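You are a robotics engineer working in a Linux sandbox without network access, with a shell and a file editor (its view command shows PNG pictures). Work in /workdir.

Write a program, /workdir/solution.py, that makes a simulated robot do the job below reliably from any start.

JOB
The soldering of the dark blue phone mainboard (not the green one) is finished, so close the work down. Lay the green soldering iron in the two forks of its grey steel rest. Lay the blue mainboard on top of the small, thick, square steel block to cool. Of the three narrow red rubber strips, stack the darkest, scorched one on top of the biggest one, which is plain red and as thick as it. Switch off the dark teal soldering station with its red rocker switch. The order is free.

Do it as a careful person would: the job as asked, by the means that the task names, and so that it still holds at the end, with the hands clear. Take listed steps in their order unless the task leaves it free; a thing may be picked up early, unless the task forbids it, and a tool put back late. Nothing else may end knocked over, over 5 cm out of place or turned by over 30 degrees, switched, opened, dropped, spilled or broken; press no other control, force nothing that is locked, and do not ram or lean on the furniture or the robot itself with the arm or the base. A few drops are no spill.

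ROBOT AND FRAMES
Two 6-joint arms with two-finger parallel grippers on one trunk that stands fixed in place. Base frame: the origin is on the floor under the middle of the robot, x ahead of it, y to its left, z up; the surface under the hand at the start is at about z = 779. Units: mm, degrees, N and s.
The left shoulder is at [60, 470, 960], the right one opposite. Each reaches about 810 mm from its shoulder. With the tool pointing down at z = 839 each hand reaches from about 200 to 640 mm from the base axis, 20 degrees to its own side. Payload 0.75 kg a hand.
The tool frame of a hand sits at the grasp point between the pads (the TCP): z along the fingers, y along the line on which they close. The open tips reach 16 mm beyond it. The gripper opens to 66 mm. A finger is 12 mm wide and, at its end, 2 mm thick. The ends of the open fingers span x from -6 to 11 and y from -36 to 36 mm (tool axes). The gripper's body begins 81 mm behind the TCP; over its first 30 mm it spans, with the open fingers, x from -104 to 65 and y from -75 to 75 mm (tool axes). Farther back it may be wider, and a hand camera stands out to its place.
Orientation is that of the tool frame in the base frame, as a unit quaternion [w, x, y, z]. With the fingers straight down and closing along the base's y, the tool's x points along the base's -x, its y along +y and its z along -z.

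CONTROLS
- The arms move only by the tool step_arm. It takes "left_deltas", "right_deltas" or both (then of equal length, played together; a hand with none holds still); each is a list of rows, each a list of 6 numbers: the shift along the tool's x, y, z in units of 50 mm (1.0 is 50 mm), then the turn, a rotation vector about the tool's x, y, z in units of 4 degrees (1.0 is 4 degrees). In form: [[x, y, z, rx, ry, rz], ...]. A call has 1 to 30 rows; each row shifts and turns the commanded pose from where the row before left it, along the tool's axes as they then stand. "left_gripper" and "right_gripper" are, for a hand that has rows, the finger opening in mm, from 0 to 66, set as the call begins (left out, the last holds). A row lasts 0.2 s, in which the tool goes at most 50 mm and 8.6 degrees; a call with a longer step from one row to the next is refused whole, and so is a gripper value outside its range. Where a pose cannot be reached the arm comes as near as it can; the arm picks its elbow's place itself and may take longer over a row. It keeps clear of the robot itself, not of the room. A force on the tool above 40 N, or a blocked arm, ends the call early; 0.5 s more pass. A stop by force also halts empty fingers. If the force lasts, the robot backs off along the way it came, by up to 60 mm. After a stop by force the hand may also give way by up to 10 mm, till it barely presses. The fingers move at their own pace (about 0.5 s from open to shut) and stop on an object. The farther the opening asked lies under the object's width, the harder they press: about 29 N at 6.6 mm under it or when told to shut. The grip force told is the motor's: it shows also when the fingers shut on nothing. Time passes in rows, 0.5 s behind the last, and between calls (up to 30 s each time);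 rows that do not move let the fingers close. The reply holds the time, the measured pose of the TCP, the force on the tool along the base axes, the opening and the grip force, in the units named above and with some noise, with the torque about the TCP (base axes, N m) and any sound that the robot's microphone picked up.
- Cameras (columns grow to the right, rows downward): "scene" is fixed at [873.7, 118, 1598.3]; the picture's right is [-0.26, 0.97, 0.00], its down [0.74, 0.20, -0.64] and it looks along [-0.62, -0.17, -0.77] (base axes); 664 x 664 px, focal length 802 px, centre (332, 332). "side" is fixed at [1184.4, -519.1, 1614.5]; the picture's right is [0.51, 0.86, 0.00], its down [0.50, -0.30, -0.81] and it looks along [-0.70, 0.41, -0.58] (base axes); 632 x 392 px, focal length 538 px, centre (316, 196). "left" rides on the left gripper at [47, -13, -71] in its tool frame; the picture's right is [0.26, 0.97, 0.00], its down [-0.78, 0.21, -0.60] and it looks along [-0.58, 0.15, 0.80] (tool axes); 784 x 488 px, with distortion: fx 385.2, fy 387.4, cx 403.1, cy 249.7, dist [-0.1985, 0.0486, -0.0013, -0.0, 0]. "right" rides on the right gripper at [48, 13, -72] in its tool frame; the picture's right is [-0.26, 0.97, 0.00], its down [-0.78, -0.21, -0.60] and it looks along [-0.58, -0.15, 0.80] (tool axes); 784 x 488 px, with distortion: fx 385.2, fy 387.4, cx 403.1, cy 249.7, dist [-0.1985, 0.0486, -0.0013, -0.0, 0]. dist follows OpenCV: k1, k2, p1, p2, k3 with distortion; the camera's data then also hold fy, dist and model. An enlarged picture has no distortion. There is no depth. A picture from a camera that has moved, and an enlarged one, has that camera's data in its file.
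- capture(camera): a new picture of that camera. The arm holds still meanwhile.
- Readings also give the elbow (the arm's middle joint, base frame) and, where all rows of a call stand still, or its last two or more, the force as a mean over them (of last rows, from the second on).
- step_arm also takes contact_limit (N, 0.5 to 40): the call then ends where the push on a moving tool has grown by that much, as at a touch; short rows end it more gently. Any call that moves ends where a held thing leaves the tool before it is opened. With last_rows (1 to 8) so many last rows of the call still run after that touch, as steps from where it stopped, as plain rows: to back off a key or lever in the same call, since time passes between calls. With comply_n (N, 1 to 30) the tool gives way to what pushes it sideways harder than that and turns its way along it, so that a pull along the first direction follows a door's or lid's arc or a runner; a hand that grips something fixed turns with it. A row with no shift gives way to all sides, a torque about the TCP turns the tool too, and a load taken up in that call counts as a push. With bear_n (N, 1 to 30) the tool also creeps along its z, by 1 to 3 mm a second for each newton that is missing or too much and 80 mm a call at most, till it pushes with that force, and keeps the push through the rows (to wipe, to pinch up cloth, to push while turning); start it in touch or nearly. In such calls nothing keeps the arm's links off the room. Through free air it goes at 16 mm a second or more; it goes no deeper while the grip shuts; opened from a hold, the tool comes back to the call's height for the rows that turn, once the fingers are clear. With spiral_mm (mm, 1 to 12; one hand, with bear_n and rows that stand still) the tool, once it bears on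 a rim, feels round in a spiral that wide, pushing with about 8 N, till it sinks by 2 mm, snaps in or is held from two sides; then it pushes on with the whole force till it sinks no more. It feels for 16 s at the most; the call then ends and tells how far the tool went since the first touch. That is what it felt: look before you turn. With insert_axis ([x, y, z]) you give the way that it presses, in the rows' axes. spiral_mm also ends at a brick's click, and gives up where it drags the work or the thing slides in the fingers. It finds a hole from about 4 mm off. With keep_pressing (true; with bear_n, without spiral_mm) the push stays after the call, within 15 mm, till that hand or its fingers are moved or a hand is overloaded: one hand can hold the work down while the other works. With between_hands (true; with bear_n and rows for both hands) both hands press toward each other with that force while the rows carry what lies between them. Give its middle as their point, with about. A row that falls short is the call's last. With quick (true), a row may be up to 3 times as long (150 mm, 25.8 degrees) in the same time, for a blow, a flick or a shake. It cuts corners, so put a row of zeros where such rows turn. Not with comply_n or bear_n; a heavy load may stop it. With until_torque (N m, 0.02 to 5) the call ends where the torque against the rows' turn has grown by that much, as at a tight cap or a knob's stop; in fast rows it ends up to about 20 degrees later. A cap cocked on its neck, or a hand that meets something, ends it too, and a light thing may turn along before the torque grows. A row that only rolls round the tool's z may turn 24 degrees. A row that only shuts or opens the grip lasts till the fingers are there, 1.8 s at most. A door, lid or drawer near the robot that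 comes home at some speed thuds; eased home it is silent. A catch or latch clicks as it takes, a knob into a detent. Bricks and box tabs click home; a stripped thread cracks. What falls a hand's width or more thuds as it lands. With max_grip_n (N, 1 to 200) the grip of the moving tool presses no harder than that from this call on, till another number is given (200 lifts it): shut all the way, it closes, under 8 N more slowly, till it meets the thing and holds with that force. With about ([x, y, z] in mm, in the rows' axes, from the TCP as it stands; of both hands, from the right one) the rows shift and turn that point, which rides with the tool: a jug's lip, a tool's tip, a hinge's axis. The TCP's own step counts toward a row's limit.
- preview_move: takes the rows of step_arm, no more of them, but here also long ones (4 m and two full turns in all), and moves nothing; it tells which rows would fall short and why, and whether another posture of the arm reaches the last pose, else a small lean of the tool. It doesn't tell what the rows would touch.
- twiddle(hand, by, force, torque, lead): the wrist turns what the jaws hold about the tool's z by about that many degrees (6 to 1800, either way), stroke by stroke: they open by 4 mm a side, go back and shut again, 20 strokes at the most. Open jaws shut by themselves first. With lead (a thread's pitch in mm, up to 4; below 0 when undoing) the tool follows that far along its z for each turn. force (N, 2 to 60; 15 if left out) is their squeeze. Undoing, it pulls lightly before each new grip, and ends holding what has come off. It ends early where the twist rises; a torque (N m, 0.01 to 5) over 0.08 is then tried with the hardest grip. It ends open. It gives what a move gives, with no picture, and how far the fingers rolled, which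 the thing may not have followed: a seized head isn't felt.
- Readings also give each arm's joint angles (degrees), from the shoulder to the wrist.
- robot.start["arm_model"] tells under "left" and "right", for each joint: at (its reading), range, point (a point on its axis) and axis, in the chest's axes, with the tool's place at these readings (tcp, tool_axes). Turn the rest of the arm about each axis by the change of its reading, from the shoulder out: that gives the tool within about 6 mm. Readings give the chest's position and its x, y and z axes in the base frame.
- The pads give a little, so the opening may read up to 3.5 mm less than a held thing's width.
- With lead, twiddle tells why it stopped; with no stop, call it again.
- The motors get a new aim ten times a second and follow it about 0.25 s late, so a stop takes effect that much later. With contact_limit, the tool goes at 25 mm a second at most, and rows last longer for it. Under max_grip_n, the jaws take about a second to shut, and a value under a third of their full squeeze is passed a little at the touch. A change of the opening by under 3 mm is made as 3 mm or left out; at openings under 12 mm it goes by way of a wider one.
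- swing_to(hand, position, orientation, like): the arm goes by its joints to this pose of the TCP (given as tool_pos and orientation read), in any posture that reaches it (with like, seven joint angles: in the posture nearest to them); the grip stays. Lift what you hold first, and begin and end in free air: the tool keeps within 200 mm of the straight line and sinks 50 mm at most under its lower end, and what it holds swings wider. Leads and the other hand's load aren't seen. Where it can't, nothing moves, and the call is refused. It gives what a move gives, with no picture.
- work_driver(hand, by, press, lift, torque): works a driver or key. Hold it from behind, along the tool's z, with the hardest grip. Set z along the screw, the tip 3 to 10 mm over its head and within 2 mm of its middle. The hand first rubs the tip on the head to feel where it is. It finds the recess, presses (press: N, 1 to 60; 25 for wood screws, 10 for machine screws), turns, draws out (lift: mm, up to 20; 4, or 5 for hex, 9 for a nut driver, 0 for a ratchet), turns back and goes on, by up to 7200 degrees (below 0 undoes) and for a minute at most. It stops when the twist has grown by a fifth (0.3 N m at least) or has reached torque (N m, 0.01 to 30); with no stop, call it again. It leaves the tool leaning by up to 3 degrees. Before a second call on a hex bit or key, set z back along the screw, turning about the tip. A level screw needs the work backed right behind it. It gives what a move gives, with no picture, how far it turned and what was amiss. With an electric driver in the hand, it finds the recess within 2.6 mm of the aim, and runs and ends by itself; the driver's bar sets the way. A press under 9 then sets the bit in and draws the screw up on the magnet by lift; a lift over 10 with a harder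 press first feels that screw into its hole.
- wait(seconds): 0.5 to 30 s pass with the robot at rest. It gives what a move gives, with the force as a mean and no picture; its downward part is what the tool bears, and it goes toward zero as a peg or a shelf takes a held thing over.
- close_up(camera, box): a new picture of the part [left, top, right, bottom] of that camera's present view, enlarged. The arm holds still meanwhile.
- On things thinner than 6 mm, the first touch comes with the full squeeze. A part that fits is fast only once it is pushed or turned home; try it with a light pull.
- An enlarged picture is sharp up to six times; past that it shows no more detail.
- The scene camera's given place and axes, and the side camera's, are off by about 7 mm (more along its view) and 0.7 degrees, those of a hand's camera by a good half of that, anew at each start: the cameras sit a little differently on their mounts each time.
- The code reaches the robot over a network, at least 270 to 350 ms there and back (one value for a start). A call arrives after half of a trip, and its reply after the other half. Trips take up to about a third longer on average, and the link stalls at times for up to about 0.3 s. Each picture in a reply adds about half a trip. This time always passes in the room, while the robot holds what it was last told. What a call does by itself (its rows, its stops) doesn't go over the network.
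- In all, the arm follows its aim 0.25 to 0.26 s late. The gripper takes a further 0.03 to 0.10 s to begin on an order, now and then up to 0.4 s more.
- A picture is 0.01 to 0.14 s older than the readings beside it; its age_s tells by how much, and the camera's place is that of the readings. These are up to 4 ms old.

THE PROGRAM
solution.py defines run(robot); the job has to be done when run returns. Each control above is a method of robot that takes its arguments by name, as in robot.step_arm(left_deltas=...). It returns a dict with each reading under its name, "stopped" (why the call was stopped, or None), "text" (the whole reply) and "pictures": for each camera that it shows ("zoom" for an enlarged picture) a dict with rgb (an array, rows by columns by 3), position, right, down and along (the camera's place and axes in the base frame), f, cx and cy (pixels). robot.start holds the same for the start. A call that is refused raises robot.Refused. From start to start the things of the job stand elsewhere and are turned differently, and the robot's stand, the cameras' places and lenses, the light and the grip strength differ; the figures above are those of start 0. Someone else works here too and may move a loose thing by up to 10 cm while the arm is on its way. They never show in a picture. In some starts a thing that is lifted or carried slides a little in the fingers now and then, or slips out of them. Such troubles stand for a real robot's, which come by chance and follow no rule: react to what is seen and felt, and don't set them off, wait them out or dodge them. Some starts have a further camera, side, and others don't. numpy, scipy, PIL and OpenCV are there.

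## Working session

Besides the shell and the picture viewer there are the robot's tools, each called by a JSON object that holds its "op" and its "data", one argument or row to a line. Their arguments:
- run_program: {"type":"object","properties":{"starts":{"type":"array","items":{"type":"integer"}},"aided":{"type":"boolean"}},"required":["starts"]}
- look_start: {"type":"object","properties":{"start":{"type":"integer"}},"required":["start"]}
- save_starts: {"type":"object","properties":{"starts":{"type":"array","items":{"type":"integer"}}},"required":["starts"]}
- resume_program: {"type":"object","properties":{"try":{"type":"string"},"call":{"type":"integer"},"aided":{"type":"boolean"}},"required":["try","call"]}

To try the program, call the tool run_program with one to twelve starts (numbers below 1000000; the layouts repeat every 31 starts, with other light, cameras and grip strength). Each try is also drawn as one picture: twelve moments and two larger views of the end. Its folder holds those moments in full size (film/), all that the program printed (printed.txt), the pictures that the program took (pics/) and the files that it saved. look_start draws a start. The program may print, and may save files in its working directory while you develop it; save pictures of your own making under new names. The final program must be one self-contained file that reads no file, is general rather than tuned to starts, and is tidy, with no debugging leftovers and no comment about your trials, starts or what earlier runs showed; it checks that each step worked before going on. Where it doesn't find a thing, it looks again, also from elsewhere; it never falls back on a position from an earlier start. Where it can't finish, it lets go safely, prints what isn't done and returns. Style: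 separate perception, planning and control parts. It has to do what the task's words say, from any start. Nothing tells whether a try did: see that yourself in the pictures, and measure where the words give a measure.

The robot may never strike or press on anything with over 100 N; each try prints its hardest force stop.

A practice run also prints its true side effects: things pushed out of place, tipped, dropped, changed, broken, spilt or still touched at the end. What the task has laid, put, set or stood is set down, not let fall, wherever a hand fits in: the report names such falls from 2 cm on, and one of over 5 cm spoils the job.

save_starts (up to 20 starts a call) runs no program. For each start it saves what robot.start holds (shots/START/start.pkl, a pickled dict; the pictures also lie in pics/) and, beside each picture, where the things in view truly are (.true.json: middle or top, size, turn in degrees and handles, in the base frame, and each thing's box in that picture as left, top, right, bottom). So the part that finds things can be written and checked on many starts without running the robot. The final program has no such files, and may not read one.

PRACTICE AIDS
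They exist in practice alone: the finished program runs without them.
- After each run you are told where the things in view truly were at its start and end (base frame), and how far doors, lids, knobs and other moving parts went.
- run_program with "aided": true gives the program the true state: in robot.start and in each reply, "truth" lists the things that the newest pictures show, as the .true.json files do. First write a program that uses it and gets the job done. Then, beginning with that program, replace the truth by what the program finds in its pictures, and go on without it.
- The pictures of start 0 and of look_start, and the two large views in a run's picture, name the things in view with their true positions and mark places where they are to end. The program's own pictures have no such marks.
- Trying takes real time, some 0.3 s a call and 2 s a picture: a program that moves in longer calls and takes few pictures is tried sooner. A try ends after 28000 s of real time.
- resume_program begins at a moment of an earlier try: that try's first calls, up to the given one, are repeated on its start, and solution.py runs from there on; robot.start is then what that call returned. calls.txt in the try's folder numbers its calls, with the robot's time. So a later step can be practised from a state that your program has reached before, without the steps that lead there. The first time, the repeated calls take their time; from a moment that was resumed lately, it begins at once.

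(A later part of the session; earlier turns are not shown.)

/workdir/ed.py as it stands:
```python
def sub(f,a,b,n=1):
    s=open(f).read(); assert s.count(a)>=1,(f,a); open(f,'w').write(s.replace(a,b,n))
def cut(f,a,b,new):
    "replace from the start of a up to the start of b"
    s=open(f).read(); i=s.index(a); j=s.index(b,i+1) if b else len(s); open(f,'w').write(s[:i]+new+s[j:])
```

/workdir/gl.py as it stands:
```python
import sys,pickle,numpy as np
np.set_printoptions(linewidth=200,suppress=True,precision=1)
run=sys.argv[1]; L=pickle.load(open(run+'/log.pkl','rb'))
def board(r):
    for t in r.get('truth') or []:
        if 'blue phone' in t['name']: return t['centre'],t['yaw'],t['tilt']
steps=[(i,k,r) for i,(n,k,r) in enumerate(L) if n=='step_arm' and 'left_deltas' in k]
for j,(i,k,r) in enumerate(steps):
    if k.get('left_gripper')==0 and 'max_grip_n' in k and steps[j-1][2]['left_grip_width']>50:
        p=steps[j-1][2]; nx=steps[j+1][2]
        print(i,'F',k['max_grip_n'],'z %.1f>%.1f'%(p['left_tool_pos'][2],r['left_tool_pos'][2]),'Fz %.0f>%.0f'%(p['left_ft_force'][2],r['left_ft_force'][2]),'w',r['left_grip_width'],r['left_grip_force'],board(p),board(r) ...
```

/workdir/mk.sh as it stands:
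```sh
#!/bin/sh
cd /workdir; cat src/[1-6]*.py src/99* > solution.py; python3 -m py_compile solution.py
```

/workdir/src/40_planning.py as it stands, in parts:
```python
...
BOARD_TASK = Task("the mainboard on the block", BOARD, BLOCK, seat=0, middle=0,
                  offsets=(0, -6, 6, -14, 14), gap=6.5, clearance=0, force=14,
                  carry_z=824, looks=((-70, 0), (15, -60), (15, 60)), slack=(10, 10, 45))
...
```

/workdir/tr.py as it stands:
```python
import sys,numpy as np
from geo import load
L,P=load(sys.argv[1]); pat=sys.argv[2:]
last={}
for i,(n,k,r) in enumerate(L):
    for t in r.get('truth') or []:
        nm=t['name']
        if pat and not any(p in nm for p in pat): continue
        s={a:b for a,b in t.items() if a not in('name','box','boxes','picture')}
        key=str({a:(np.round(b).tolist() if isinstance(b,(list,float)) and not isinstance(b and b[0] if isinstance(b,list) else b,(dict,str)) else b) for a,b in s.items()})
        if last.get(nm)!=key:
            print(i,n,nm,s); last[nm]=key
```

```bash
cd /workdir && for r in runs/013_start9 runs/013_start5 runs/013_start4; do echo == $r; grep -E "RESULT" $r/notes.txt | sed -e 's/the commanded pose.*//; s/the left arm stopped short: //' | cut -c1-150; python3 gl.py $r | cut -c1-190; python3 tr.py $r "camera bit" "earpiece" | cut -c1-130; done
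```

```text
== runs/013_start9
100 RESULT 14 6 held 40.3 12.9 [ 7.2 -0.4 -2.4]
131 RESULT 14 0 held 40.6 14.5 [ 0.3 -0.2 -2.6]
134 RESULT 14 0 FAILED stopped in row 5 (left hand): the held thing left the tool; 
155 RESULT 20 6 held 40.3 18.6 [ 4.5 -0.3 -2.3]
187 RESULT 14 -6 held 42.0 13.7 [-6.3 -1.   1.3]
219 RESULT 14 6 held 40.6 13.2 [ 6.4 -0.5 -2. ]
249 RESULT 20 0 FAILED stopped in row 9 (left hand): the held thing left the tool; 
269 RESULT 10 6 FAILED stopped in row 9 (left hand): the held thing left the tool; 
292 RESULT 14 14 held 38.4 13.3 [11.7 -1.1  0. ]
324 RESULT 14 6 held 40.3 13.5 [ 7.4 -1.5 -0.9]
355 RESULT 200 6 held 40.3 24.4 [ 6.3 -0.4 -2.1]
96 F 14 z 802.8>802.5 Fz 7>4 w 40.6 12.9 ([322.0, 136.0, 790.0], -93.0, 0) ([322.0, 136.0, 790.0], -93.0, 0) | lift 837.4 40.3 ([321.0, 137.0, 825.0], -93.0, 0) 
127 F 14 z 802.5>802.5 Fz 16>16 w 40.6 14.4 ([323.0, 136.0, 790.0], -93.0, 0) ([323.0, 136.0, 791.0], -92.0, 0) | lift 837.7 40.6 ([323.0, 137.0, 826.0], -92.0, 1) 
151 F 20 z 802.5>802.4 Fz 9>8 w 40.3 19.1 ([315.0, 130.0, 790.0], -96.0, 0) ([316.0, 130.0, 790.0], -95.0, 0) | lift 837.5 40.3 ([315.0, 129.0, 825.0], -95.0, 0) 
183 F 14 z 802.6>802.7 Fz 9>7 w 42.0 14.6 ([316.0, 131.0, 790.0], -95.0, 0) ([318.0, 132.0, 790.0], -93.0, 0) | lift 838.4 42.0 ([318.0, 132.0, 826.0], -93.0, 0) 
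215 F 14 z 802.6>802.7 Fz 12>9 w 40.6 13.3 ([319.0, 132.0, 790.0], -92.0, 0) ([320.0, 132.0, 790.0], -92.0, 0) | lift 838.4 40.6 ([319.0, 132.0, 826.0], -92.0, 0) 
248 F 20 z 802.4>802.7 Fz 10>11 w 40.6 18.9 ([320.0, 133.0, 790.0], -91.0, 0) ([317.0, 132.0, 790.0], -90.0, 0) | lift 838.6 0.0 ([314.0, 135.0, 790.0], -90.0, 0) stopped in row 9 
268 F 10 z 802.6>802.5 Fz 11>7 w 40.9 9.1 ([315.0, 134.0, 790.0], -90.0, 0) ([317.0, 134.0, 790.0], -90.0, 0) | lift 838.2 13.4 ([313.0, 136.0, 790.0], -90.0, 0) stopped in row 9 
288 F 14 z 802.8>802.6 Fz 9>7 w 40.3 13.3 ([313.0, 136.0, 790.0], -90.0, 0) ([316.0, 135.0, 790.0], -87.0, 0) | lift 837.8 40.3 ([314.0, 134.0, 825.0], -87.0, 2) 
320 F 14 z 802.6>802.7 Fz 11>10 w 40.6 14.4 ([314.0, 133.0, 790.0], -89.0, 0) ([317.0, 132.0, 790.0], -89.0, 1) | lift 838.8 40.3 ([316.0, 132.0, 827.0], -88.0, 0) 
351 F 200 z 802.7>802.9 Fz 10>7 w 40.3 24.2 ([319.0, 133.0, 790.0], -89.0, 0) ([318.0, 133.0, 790.0], -88.0, 0) | lift 838.1 40.3 ([317.0, 134.0, 825.0], -89.0, 1) 
12 step_arm earpiece speaker {'centre': [457.0, 106.0, 789.0], 'size': [11.0, 6.0, 2.0], 'yaw': -66.0, 'tilt': 8, 'foot_top_z': [7
52 step_arm earpiece speaker {'centre': [457.0, 106.0, 789.0], 'size': [11.0, 6.0, 2.0], 'yaw': -66.0, 'tilt': 7, 'foot_top_z': [7
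63 step_arm earpiece speaker {'centre': [457.0, 106.0, 789.0], 'size': [11.0, 6.0, 2.0], 'yaw': -67.0, 'tilt': 7, 'foot_top_z': [7
96 step_arm earpiece speaker {'centre': [457.0, 106.0, 789.0], 'size': [11.0, 6.0, 2.0], 'yaw': -67.0, 'tilt': 8, 'foot_top_z': [7
97 step_arm earpiece speaker {'centre': [457.0, 106.0, 789.0], 'size': [11.0, 6.0, 2.0], 'yaw': -67.0, 'tilt': 7, 'foot_top_z': [7
123 step_arm earpiece speaker {'centre': [458.0, 106.0, 789.0], 'size': [11.0, 6.0, 2.0], 'yaw': -67.0, 'tilt': 7, 'foot_top_z': [
124 step_arm earpiece speaker {'centre': [458.0, 105.0, 789.0], 'size': [11.0, 6.0, 2.0], 'yaw': -67.0, 'tilt': 7, 'foot_top_z': [
126 capture earpiece speaker {'centre': [458.0, 105.0, 789.0], 'size': [11.0, 6.0, 2.0], 'yaw': -66.0, 'tilt': 7, 'foot_top_z': [7
127 step_arm earpiece speaker {'centre': [458.0, 105.0, 789.0], 'size': [11.0, 6.0, 2.0], 'yaw': -67.0, 'tilt': 7, 'foot_top_z': [
151 step_arm earpiece speaker {'centre': [459.0, 105.0, 789.0], 'size': [11.0, 6.0, 2.0], 'yaw': -68.0, 'tilt': 7, 'foot_top_z': [
152 step_arm earpiece speaker {'centre': [458.0, 105.0, 789.0], 'size': [11.0, 6.0, 2.0], 'yaw': -68.0, 'tilt': 7, 'foot_top_z': [
161 step_arm earpiece speaker {'centre': [459.0, 105.0, 789.0], 'size': [11.0, 6.0, 2.0], 'yaw': -68.0, 'tilt': 7, 'foot_top_z': [
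164 step_arm earpiece speaker {'centre': [459.0, 104.0, 789.0], 'size': [11.0, 6.0, 2.0], 'yaw': -68.0, 'tilt': 7, 'foot_top_z': [
184 step_arm earpiece speaker {'centre': [459.0, 104.0, 789.0], 'size': [11.0, 6.0, 2.0], 'yaw': -69.0, 'tilt': 7, 'foot_top_z': [
213 step_arm earpiece speaker {'centre': [459.0, 104.0, 789.0], 'size': [11.0, 6.0, 2.0], 'yaw': -70.0, 'tilt': 7, 'foot_top_z': [
215 step_arm earpiece speaker {'centre': [460.0, 104.0, 789.0], 'size': [11.0, 6.0, 2.0], 'yaw': -71.0, 'tilt': 7, 'foot_top_z': [
226 step_arm earpiece speaker {'centre': [460.0, 104.0, 789.0], 'size': [11.0, 6.0, 2.0], 'yaw': -72.0, 'tilt': 7, 'foot_top_z': [
227 step_arm earpiece speaker {'centre': [460.0, 104.0, 789.0], 'size': [11.0, 6.0, 2.0], 'yaw': -73.0, 'tilt': 7, 'foot_top_z': [
248 step_arm earpiece speaker {'centre': [460.0, 104.0, 789.0], 'size': [11.0, 6.0, 2.0], 'yaw': -75.0, 'tilt': 7, 'foot_top_z': [
249 step_arm earpiece speaker {'centre': [460.0, 105.0, 789.0], 'size': [11.0, 6.0, 2.0], 'yaw': -76.0, 'tilt': 7, 'foot_top_z': [
266 step_arm earpiece speaker {'centre': [460.0, 105.0, 789.0], 'size': [11.0, 6.0, 2.0], 'yaw': -77.0, 'tilt': 7, 'foot_top_z': [
267 capture earpiece speaker {'centre': [460.0, 105.0, 788.0], 'size': [11.0, 6.0, 2.0], 'yaw': -77.0, 'tilt': 7, 'foot_top_z': [7
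268 step_arm earpiece speaker {'centre': [461.0, 105.0, 789.0], 'size': [11.0, 6.0, 2.0], 'yaw': -79.0, 'tilt': 7, 'foot_top_z': [
269 step_arm earpiece speaker {'centre': [461.0, 105.0, 789.0], 'size': [11.0, 6.0, 2.0], 'yaw': -79.0, 'tilt': 8, 'foot_top_z': [
287 capture earpiece speaker {'centre': [461.0, 105.0, 789.0], 'size': [11.0, 6.0, 2.0], 'yaw': -80.0, 'tilt': 8, 'foot_top_z': [7
288 step_arm earpiece speaker {'centre': [460.0, 105.0, 788.0], 'size': [11.0, 6.0, 2.0], 'yaw': -82.0, 'tilt': 25, 'foot_top_z': 
289 step_arm earpiece speaker {'centre': [458.0, 104.0, 786.0], 'size': [11.0, 6.0, 2.0], 'yaw': -91.0, 'tilt': 90, 'foot_top_z': 
== runs/013_start5
103 RESULT 14 6 held 40.6 12.4 [ 3.6 -0.  -2.9]
135 RESULT 14 0 held 40.6 12.2 [ 0.6 -0.1 -2. ]
166 RESULT 20 6 held 40.3 18.5 [ 5.4 -0.4 -2.2]
198 RESULT 14 -6 held 42.0 11.7 [-7.9 -0.2  0.5]
230 RESULT 14 6 held 40.6 12.1 [ 6.5 -0.  -3. ]
258 RESULT 20 0 FAILED stopped in row 9 (left hand): the held thing left the tool; 
278 RESULT 10 6 held 40.6 7.9 [ 7.1 -3.9 -2.4]
311 RESULT 14 14 held 38.3 11.7 [18.2 -1.6 -2.2]
344 RESULT 14 6 held 40.6 11.8 [ 5.8 -0.5 -1.6]
376 RESULT 200 6 held 40.0 33.1 [ 5.3 -1.6 -0.6]
99 F 14 z 803.0>803.0 Fz 13>10 w 40.6 11.4 ([273.0, 136.0, 790.0], -91.0, 0) ([273.0, 136.0, 790.0], -90.0, 0) | lift 840.7 40.6 ([273.0, 134.0, 828.0], -90.0, 0) 
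131 F 14 z 802.8>802.8 Fz 16>14 w 40.6 12.2 ([275.0, 136.0, 790.0], -90.0, 0) ([276.0, 136.0, 790.0], -89.0, 0) | lift 838.2 40.6 ([276.0, 136.0, 825.0], -89.0, 1) 
162 F 20 z 803.0>803.0 Fz 9>7 w 40.3 18.3 ([275.0, 135.0, 790.0], -88.0, 0) ([275.0, 134.0, 790.0], -88.0, 1) | lift 838.4 40.3 ([274.0, 134.0, 826.0], -88.0, 1) 
194 F 14 z 802.9>803.0 Fz 11>9 w 42.0 11.9 ([276.0, 135.0, 790.0], -88.0, 0) ([279.0, 136.0, 790.0], -86.0, 0) | lift 839.5 42.0 ([277.0, 135.0, 826.0], -87.0, 1) 
226 F 14 z 803.1>802.8 Fz 9>7 w 40.6 13.1 ([279.0, 136.0, 790.0], -86.0, 0) ([281.0, 135.0, 790.0], -85.0, 0) | lift 838.8 40.6 ([278.0, 134.0, 826.0], -85.0, 1) 
257 F 20 z 803.0>802.6 Fz 11>10 w 40.6 19.2 ([280.0, 138.0, 790.0], -85.0, 0) ([280.0, 137.0, 790.0], -84.0, 0) | lift 838.3 0.0 ([278.0, 139.0, 790.0], -84.0, 0) stopped in row 9 
274 F 10 z 803.3>802.9 Fz 10>8 w 40.6 8.2 ([278.0, 139.0, 790.0], -84.0, 0) ([282.0, 139.0, 790.0], -83.0, 0) | lift 839.5 40.6 ([281.0, 138.0, 827.0], -83.0, 1) 
307 F 14 z 803.1>803.0 Fz 10>10 w 38.3 11.9 ([282.0, 139.0, 790.0], -83.0, 0) ([283.0, 136.0, 790.0], -82.0, 1) | lift 839.0 38.3 ([282.0, 135.0, 827.0], -82.0, 1) 
340 F 14 z 803.0>802.9 Fz 11>14 w 40.6 11.6 ([284.0, 134.0, 790.0], -81.0, 0) ([287.0, 134.0, 790.0], -80.0, 1) | lift 838.1 40.6 ([285.0, 133.0, 825.0], -80.0, 0) 
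372 F 200 z 803.0>802.9 Fz 11>9 w 40.0 32.7 ([288.0, 135.0, 790.0], -80.0, 0) ([291.0, 135.0, 791.0], -80.0, 0) | lift 839.9 40.0 ([290.0, 134.0, 828.0], -80.0, 1) 
14 step_arm earpiece speaker {'centre': [407.0, 106.0, 789.0], 'size': [11.0, 6.0, 2.0], 'yaw': -66.0, 'tilt': 8, 'foot_top_z': [7
53 step_arm earpiece speaker {'centre': [407.0, 106.0, 789.0], 'size': [11.0, 6.0, 2.0], 'yaw': -66.0, 'tilt': 7, 'foot_top_z': [7
55 step_arm earpiece speaker {'centre': [407.0, 106.0, 789.0], 'size': [11.0, 6.0, 2.0], 'yaw': -66.0, 'tilt': 8, 'foot_top_z': [7
61 step_arm earpiece speaker {'centre': [407.0, 106.0, 789.0], 'size': [11.0, 6.0, 2.0], 'yaw': -66.0, 'tilt': 7, 'foot_top_z': [7
99 step_arm earpiece speaker {'centre': [407.0, 105.0, 789.0], 'size': [11.0, 6.0, 2.0], 'yaw': -66.0, 'tilt': 7, 'foot_top_z': [7
110 step_arm earpiece speaker {'centre': [407.0, 105.0, 789.0], 'size': [11.0, 6.0, 2.0], 'yaw': -67.0, 'tilt': 7, 'foot_top_z': [
111 step_arm earpiece speaker {'centre': [408.0, 105.0, 789.0], 'size': [11.0, 6.0, 2.0], 'yaw': -66.0, 'tilt': 7, 'foot_top_z': [
114 step_arm earpiece speaker {'centre': [408.0, 105.0, 789.0], 'size': [11.0, 6.0, 2.0], 'yaw': -67.0, 'tilt': 7, 'foot_top_z': [
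127 step_arm earpiece speaker {'centre': [408.0, 105.0, 789.0], 'size': [11.0, 6.0, 2.0], 'yaw': -66.0, 'tilt': 7, 'foot_top_z': [
128 step_arm earpiece speaker {'centre': [408.0, 105.0, 789.0], 'size': [11.0, 6.0, 2.0], 'yaw': -67.0, 'tilt': 7, 'foot_top_z': [
130 capture earpiece speaker {'centre': [408.0, 105.0, 789.0], 'size': [11.0, 6.0, 2.0], 'yaw': -66.0, 'tilt': 7, 'foot_top_z': [7
131 step_arm earpiece speaker {'centre': [408.0, 104.0, 789.0], 'size': [11.0, 6.0, 2.0], 'yaw': -66.0, 'tilt': 7, 'foot_top_z': [
146 step_arm earpiece speaker {'centre': [409.0, 104.0, 789.0], 'size': [11.0, 6.0, 2.0], 'yaw': -66.0, 'tilt': 7, 'foot_top_z': [
162 step_arm earpiece speaker {'centre': [409.0, 104.0, 789.0], 'size': [11.0, 6.0, 2.0], 'yaw': -67.0, 'tilt': 7, 'foot_top_z': [
175 step_arm earpiece speaker {'centre': [409.0, 104.0, 789.0], 'size': [11.0, 6.0, 2.0], 'yaw': -68.0, 'tilt': 7, 'foot_top_z': [
207 step_arm earpiece speaker {'centre': [409.0, 104.0, 789.0], 'size': [11.0, 6.0, 2.0], 'yaw': -69.0, 'tilt': 7, 'foot_top_z': [
226 step_arm earpiece speaker {'centre': [409.0, 104.0, 789.0], 'size': [11.0, 6.0, 2.0], 'yaw': -69.0, 'tilt': 6, 'foot_top_z': [
227 step_arm earpiece speaker {'centre': [409.0, 104.0, 789.0], 'size': [11.0, 6.0, 2.0], 'yaw': -69.0, 'tilt': 7, 'foot_top_z': [
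255 step_arm earpiece speaker {'centre': [409.0, 104.0, 789.0], 'size': [11.0, 6.0, 2.0], 'yaw': -69.0, 'tilt': 6, 'foot_top_z': [
257 step_arm earpiece speaker {'centre': [409.0, 104.0, 789.0], 'size': [11.0, 6.0, 2.0], 'yaw': -69.0, 'tilt': 7, 'foot_top_z': [
272 step_arm earpiece speaker {'centre': [409.0, 104.0, 789.0], 'size': [11.0, 6.0, 2.0], 'yaw': -69.0, 'tilt': 6, 'foot_top_z': [
274 step_arm earpiece speaker {'centre': [409.0, 104.0, 789.0], 'size': [11.0, 6.0, 2.0], 'yaw': -70.0, 'tilt': 7, 'foot_top_z': [
286 step_arm earpiece speaker {'centre': [409.0, 104.0, 789.0], 'size': [11.0, 6.0, 2.0], 'yaw': -70.0, 'tilt': 6, 'foot_top_z': [
287 step_arm earpiece speaker {'centre': [409.0, 103.0, 789.0], 'size': [11.0, 6.0, 2.0], 'yaw': -70.0, 'tilt': 7, 'foot_top_z': [
307 step_arm earpiece speaker {'centre': [409.0, 103.0, 789.0], 'size': [11.0, 6.0, 2.0], 'yaw': -71.0, 'tilt': 6, 'foot_top_z': [
308 step_arm earpiece speaker {'centre': [409.0, 103.0, 789.0], 'size': [11.0, 6.0, 2.0], 'yaw': -71.0, 'tilt': 7, 'foot_top_z': [
318 step_arm earpiece speaker {'centre': [410.0, 103.0, 788.0], 'size': [11.0, 6.0, 2.0], 'yaw': -71.0, 'tilt': 7, 'foot_top_z': [
319 step_arm earpiece speaker {'centre': [410.0, 103.0, 789.0], 'size': [11.0, 6.0, 2.0], 'yaw': -72.0, 'tilt': 8, 'foot_top_z': [
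339 capture earpiece speaker {'centre': [410.0, 103.0, 788.0], 'size': [11.0, 6.0, 2.0], 'yaw': -72.0, 'tilt': 8, 'foot_top_z': [7
340 step_arm earpiece speaker {'centre': [410.0, 103.0, 789.0], 'size': [11.0, 6.0, 2.0], 'yaw': -73.0, 'tilt': 10, 'foot_top_z': 
341 step_arm earpiece speaker {'centre': [410.0, 103.0, 789.0], 'size': [11.0, 6.0, 2.0], 'yaw': -73.0, 'tilt': 11, 'foot_top_z': 
351 step_arm earpiece speaker {'centre': [410.0, 103.0, 789.0], 'size': [11.0, 6.0, 2.0], 'yaw': -73.0, 'tilt': 10, 'foot_top_z': 
352 step_arm earpiece speaker {'centre': [410.0, 103.0, 788.0], 'size': [11.0, 6.0, 2.0], 'yaw': -73.0, 'tilt': 10, 'foot_top_z': 
353 step_arm earpiece speaker {'centre': [410.0, 103.0, 788.0], 'size': [11.0, 6.0, 2.0], 'yaw': -74.0, 'tilt': 10, 'foot_top_z': 
354 step_arm earpiece speaker {'centre': [410.0, 103.0, 789.0], 'size': [11.0, 6.0, 2.0], 'yaw': -75.0, 'tilt': 11, 'foot_top_z': 
370 step_arm earpiece speaker {'centre': [410.0, 103.0, 788.0], 'size': [11.0, 6.0, 2.0], 'yaw': -75.0, 'tilt': 10, 'foot_top_z': 
372 step_arm earpiece speaker {'centre': [407.0, 102.0, 786.0], 'size': [11.0, 6.0, 2.0], 'yaw': -84.0, 'tilt': 90, 'foot_top_z': 
== runs/013_start4
107 RESULT 14 6 held 40.5 15.0 [ 6.6 -0.3 -2.3]
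139 RESULT 14 0 held 40.7 14.2 [ 0.3 -0.3 -2. ]
173 RESULT 20 6 held 40.2 18.3 [ 5.2 -0.3 -2.1]
205 RESULT 14 -6 held 42.1 13.8 [-5.9  0.9 -2.7]
243 RESULT 14 6 held 40.5 14.3 [ 6.9 -0.6 -1.5]
274 RESULT 20 0 held 40.5 17.6 [ 0.4 -0.5 -1.8]
306 RESULT 10 6 held 40.7 8.7 [ 6.2 -0.3 -2. ]
336 RESULT 14 14 held 38.4 12.4 [16.4 -1.3 -2. ]
367 RESULT 14 6 held 40.5 13.2 [ 6.6 -0.8 -2.9]
398 RESULT 200 6 held 40.2 23.7 [ 6.7 -0.5 -2.8]
103 F 14 z 802.7>802.5 Fz 9>3 w 40.5 14.5 ([273.0, 86.0, 790.0], -92.0, 0) ([273.0, 86.0, 790.0], -91.0, 1) | lift 838.4 40.5 ([272.0, 88.0, 826.0], -91.0, 1) 
135 F 14 z 802.6>802.5 Fz 10>8 w 40.7 14.0 ([274.0, 85.0, 790.0], -91.0, 0) ([273.0, 85.0, 790.0], -91.0, 1) | lift 837.9 40.7 ([273.0, 86.0, 825.0], -91.0, 1) 
169 F 20 z 802.8>802.6 Fz 13>14 w 40.2 18.6 ([274.0, 86.0, 790.0], -90.0, 0) ([273.0, 85.0, 790.0], -90.0, 0) | lift 839.7 40.2 ([275.0, 86.0, 827.0], -89.0, 1) 
201 F 14 z 802.7>802.4 Fz 11>9 w 42.1 14.1 ([273.0, 87.0, 790.0], -90.0, 0) ([274.0, 87.0, 790.0], -90.0, 0) | lift 839.7 42.1 ([274.0, 86.0, 827.0], -89.0, 0) 
239 F 14 z 802.6>802.8 Fz 8>9 w 40.5 13.9 ([276.0, 86.0, 790.0], -88.0, 0) ([278.0, 86.0, 790.0], -88.0, 0) | lift 838.6 40.5 ([277.0, 86.0, 826.0], -88.0, 0) 
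270 F 20 z 802.5>802.5 Fz 12>10 w 40.7 17.9 ([281.0, 85.0, 790.0], -87.0, 0) ([282.0, 85.0, 790.0], -87.0, 0) | lift 837.9 40.5 ([282.0, 85.0, 825.0], -86.0, 1) 
302 F 10 z 802.6>802.6 Fz 11>9 w 40.7 8.7 ([284.0, 86.0, 790.0], -86.0, 0) ([284.0, 86.0, 790.0], -86.0, 0) | lift 840.1 40.7 ([283.0, 85.0, 828.0], -86.0, 1) 
332 F 14 z 802.9>802.6 Fz 9>6 w 38.4 12.9 ([284.0, 87.0, 790.0], -85.0, 0) ([283.0, 86.0, 790.0], -84.0, 0) | lift 837.9 38.4 ([282.0, 88.0, 825.0], -84.0, 1) 
363 F 14 z 802.6>802.5 Fz 10>10 w 40.5 13.9 ([283.0, 87.0, 790.0], -85.0, 0) ([285.0, 87.0, 790.0], -85.0, 0) | lift 837.8 40.5 ([285.0, 88.0, 826.0], -84.0, 0) 
394 F 200 z 802.8>802.6 Fz 8>6 w 40.2 24.2 ([283.0, 88.0, 790.0], -85.0, 0) ([286.0, 88.0, 791.0], -85.0, 3) | lift 839.3 40.2 ([284.0, 88.0, 827.0], -85.0, 2) 
14 step_arm earpiece speaker {'centre': [407.0, 56.0, 789.0], 'size': [11.0, 6.0, 2.0], 'yaw': -66.0, 'tilt': 8, 'foot_top_z': [78
56 step_arm earpiece speaker {'centre': [407.0, 56.0, 789.0], 'size': [11.0, 6.0, 2.0], 'yaw': -66.0, 'tilt': 7, 'foot_top_z': [78
57 step_arm earpiece speaker {'centre': [407.0, 56.0, 789.0], 'size': [11.0, 6.0, 2.0], 'yaw': -66.0, 'tilt': 8, 'foot_top_z': [78
64 step_arm earpiece speaker {'centre': [407.0, 56.0, 789.0], 'size': [11.0, 6.0, 2.0], 'yaw': -66.0, 'tilt': 7, 'foot_top_z': [78
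65 step_arm earpiece speaker {'centre': [407.0, 56.0, 789.0], 'size': [11.0, 6.0, 2.0], 'yaw': -66.0, 'tilt': 8, 'foot_top_z': [78
100 step_arm earpiece speaker {'centre': [407.0, 56.0, 789.0], 'size': [11.0, 6.0, 2.0], 'yaw': -66.0, 'tilt': 7, 'foot_top_z': [7
101 step_arm earpiece speaker {'centre': [407.0, 56.0, 789.0], 'size': [11.0, 6.0, 2.0], 'yaw': -67.0, 'tilt': 7, 'foot_top_z': [7
135 step_arm earpiece speaker {'centre': [408.0, 56.0, 789.0], 'size': [11.0, 6.0, 2.0], 'yaw': -68.0, 'tilt': 7, 'foot_top_z': [7
146 step_arm earpiece speaker {'centre': [408.0, 55.0, 789.0], 'size': [11.0, 6.0, 2.0], 'yaw': -68.0, 'tilt': 7, 'foot_top_z': [7
169 step_arm earpiece speaker {'centre': [408.0, 55.0, 789.0], 'size': [11.0, 6.0, 2.0], 'yaw': -69.0, 'tilt': 7, 'foot_top_z': [7
179 step_arm earpiece speaker {'centre': [409.0, 55.0, 789.0], 'size': [11.0, 6.0, 2.0], 'yaw': -69.0, 'tilt': 7, 'foot_top_z': [7
201 step_arm earpiece speaker {'centre': [409.0, 54.0, 789.0], 'size': [11.0, 6.0, 2.0], 'yaw': -70.0, 'tilt': 7, 'foot_top_z': [7
218 step_arm earpiece speaker {'centre': [409.0, 54.0, 789.0], 'size': [11.0, 6.0, 2.0], 'yaw': -71.0, 'tilt': 7, 'foot_top_z': [7
239 step_arm earpiece speaker {'centre': [410.0, 54.0, 789.0], 'size': [11.0, 6.0, 2.0], 'yaw': -71.0, 'tilt': 7, 'foot_top_z': [7
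240 step_arm earpiece speaker {'centre': [410.0, 54.0, 789.0], 'size': [11.0, 6.0, 2.0], 'yaw': -72.0, 'tilt': 7, 'foot_top_z': [7
251 step_arm earpiece speaker {'centre': [410.0, 55.0, 789.0], 'size': [11.0, 6.0, 2.0], 'yaw': -74.0, 'tilt': 7, 'foot_top_z': [7
252 step_arm earpiece speaker {'centre': [410.0, 55.0, 788.0], 'size': [11.0, 6.0, 2.0], 'yaw': -75.0, 'tilt': 6, 'foot_top_z': [7
267 step_arm earpiece speaker {'centre': [410.0, 55.0, 788.0], 'size': [11.0, 6.0, 2.0], 'yaw': -76.0, 'tilt': 9, 'foot_top_z': [7
268 step_arm earpiece speaker {'centre': [410.0, 55.0, 788.0], 'size': [11.0, 6.0, 2.0], 'yaw': -76.0, 'tilt': 14, 'foot_top_z': [
269 capture earpiece speaker {'centre': [410.0, 55.0, 788.0], 'size': [11.0, 6.0, 2.0], 'yaw': -77.0, 'tilt': 16, 'foot_top_z': [7
270 step_arm earpiece speaker {'centre': [410.0, 54.0, 788.0], 'size': [11.0, 6.0, 2.0], 'yaw': -77.0, 'tilt': 19, 'foot_top_z': [
271 step_arm earpiece speaker {'centre': [407.0, 53.0, 786.0], 'size': [11.0, 6.0, 2.0], 'yaw': -87.0, 'tilt': 90, 'foot_top_z': [
311 step_arm earpiece speaker {'centre': [408.0, 53.0, 786.0], 'size': [11.0, 6.0, 2.0], 'yaw': -87.0, 'tilt': 90, 'foot_top_z': [
314 step_arm earpiece speaker {'centre': [408.0, 53.0, 786.0], 'size': [11.0, 6.0, 2.0], 'yaw': -88.0, 'tilt': 90, 'foot_top_z': [
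```

```bash
cd /workdir && python3 - <<'E'
from ed import *
sub('src/40_planning.py',"offsets=(0, -6, 6, -14, 14)","offsets=(6, 0, -6, 14, -14)")
E
./mk.sh; rm -f runs/012_*/log.pkl runs/013_*/log.pkl; df -h /workdir | tail -1
```

```text
/dev/vda        252G  4.1G   78G   5% /
```

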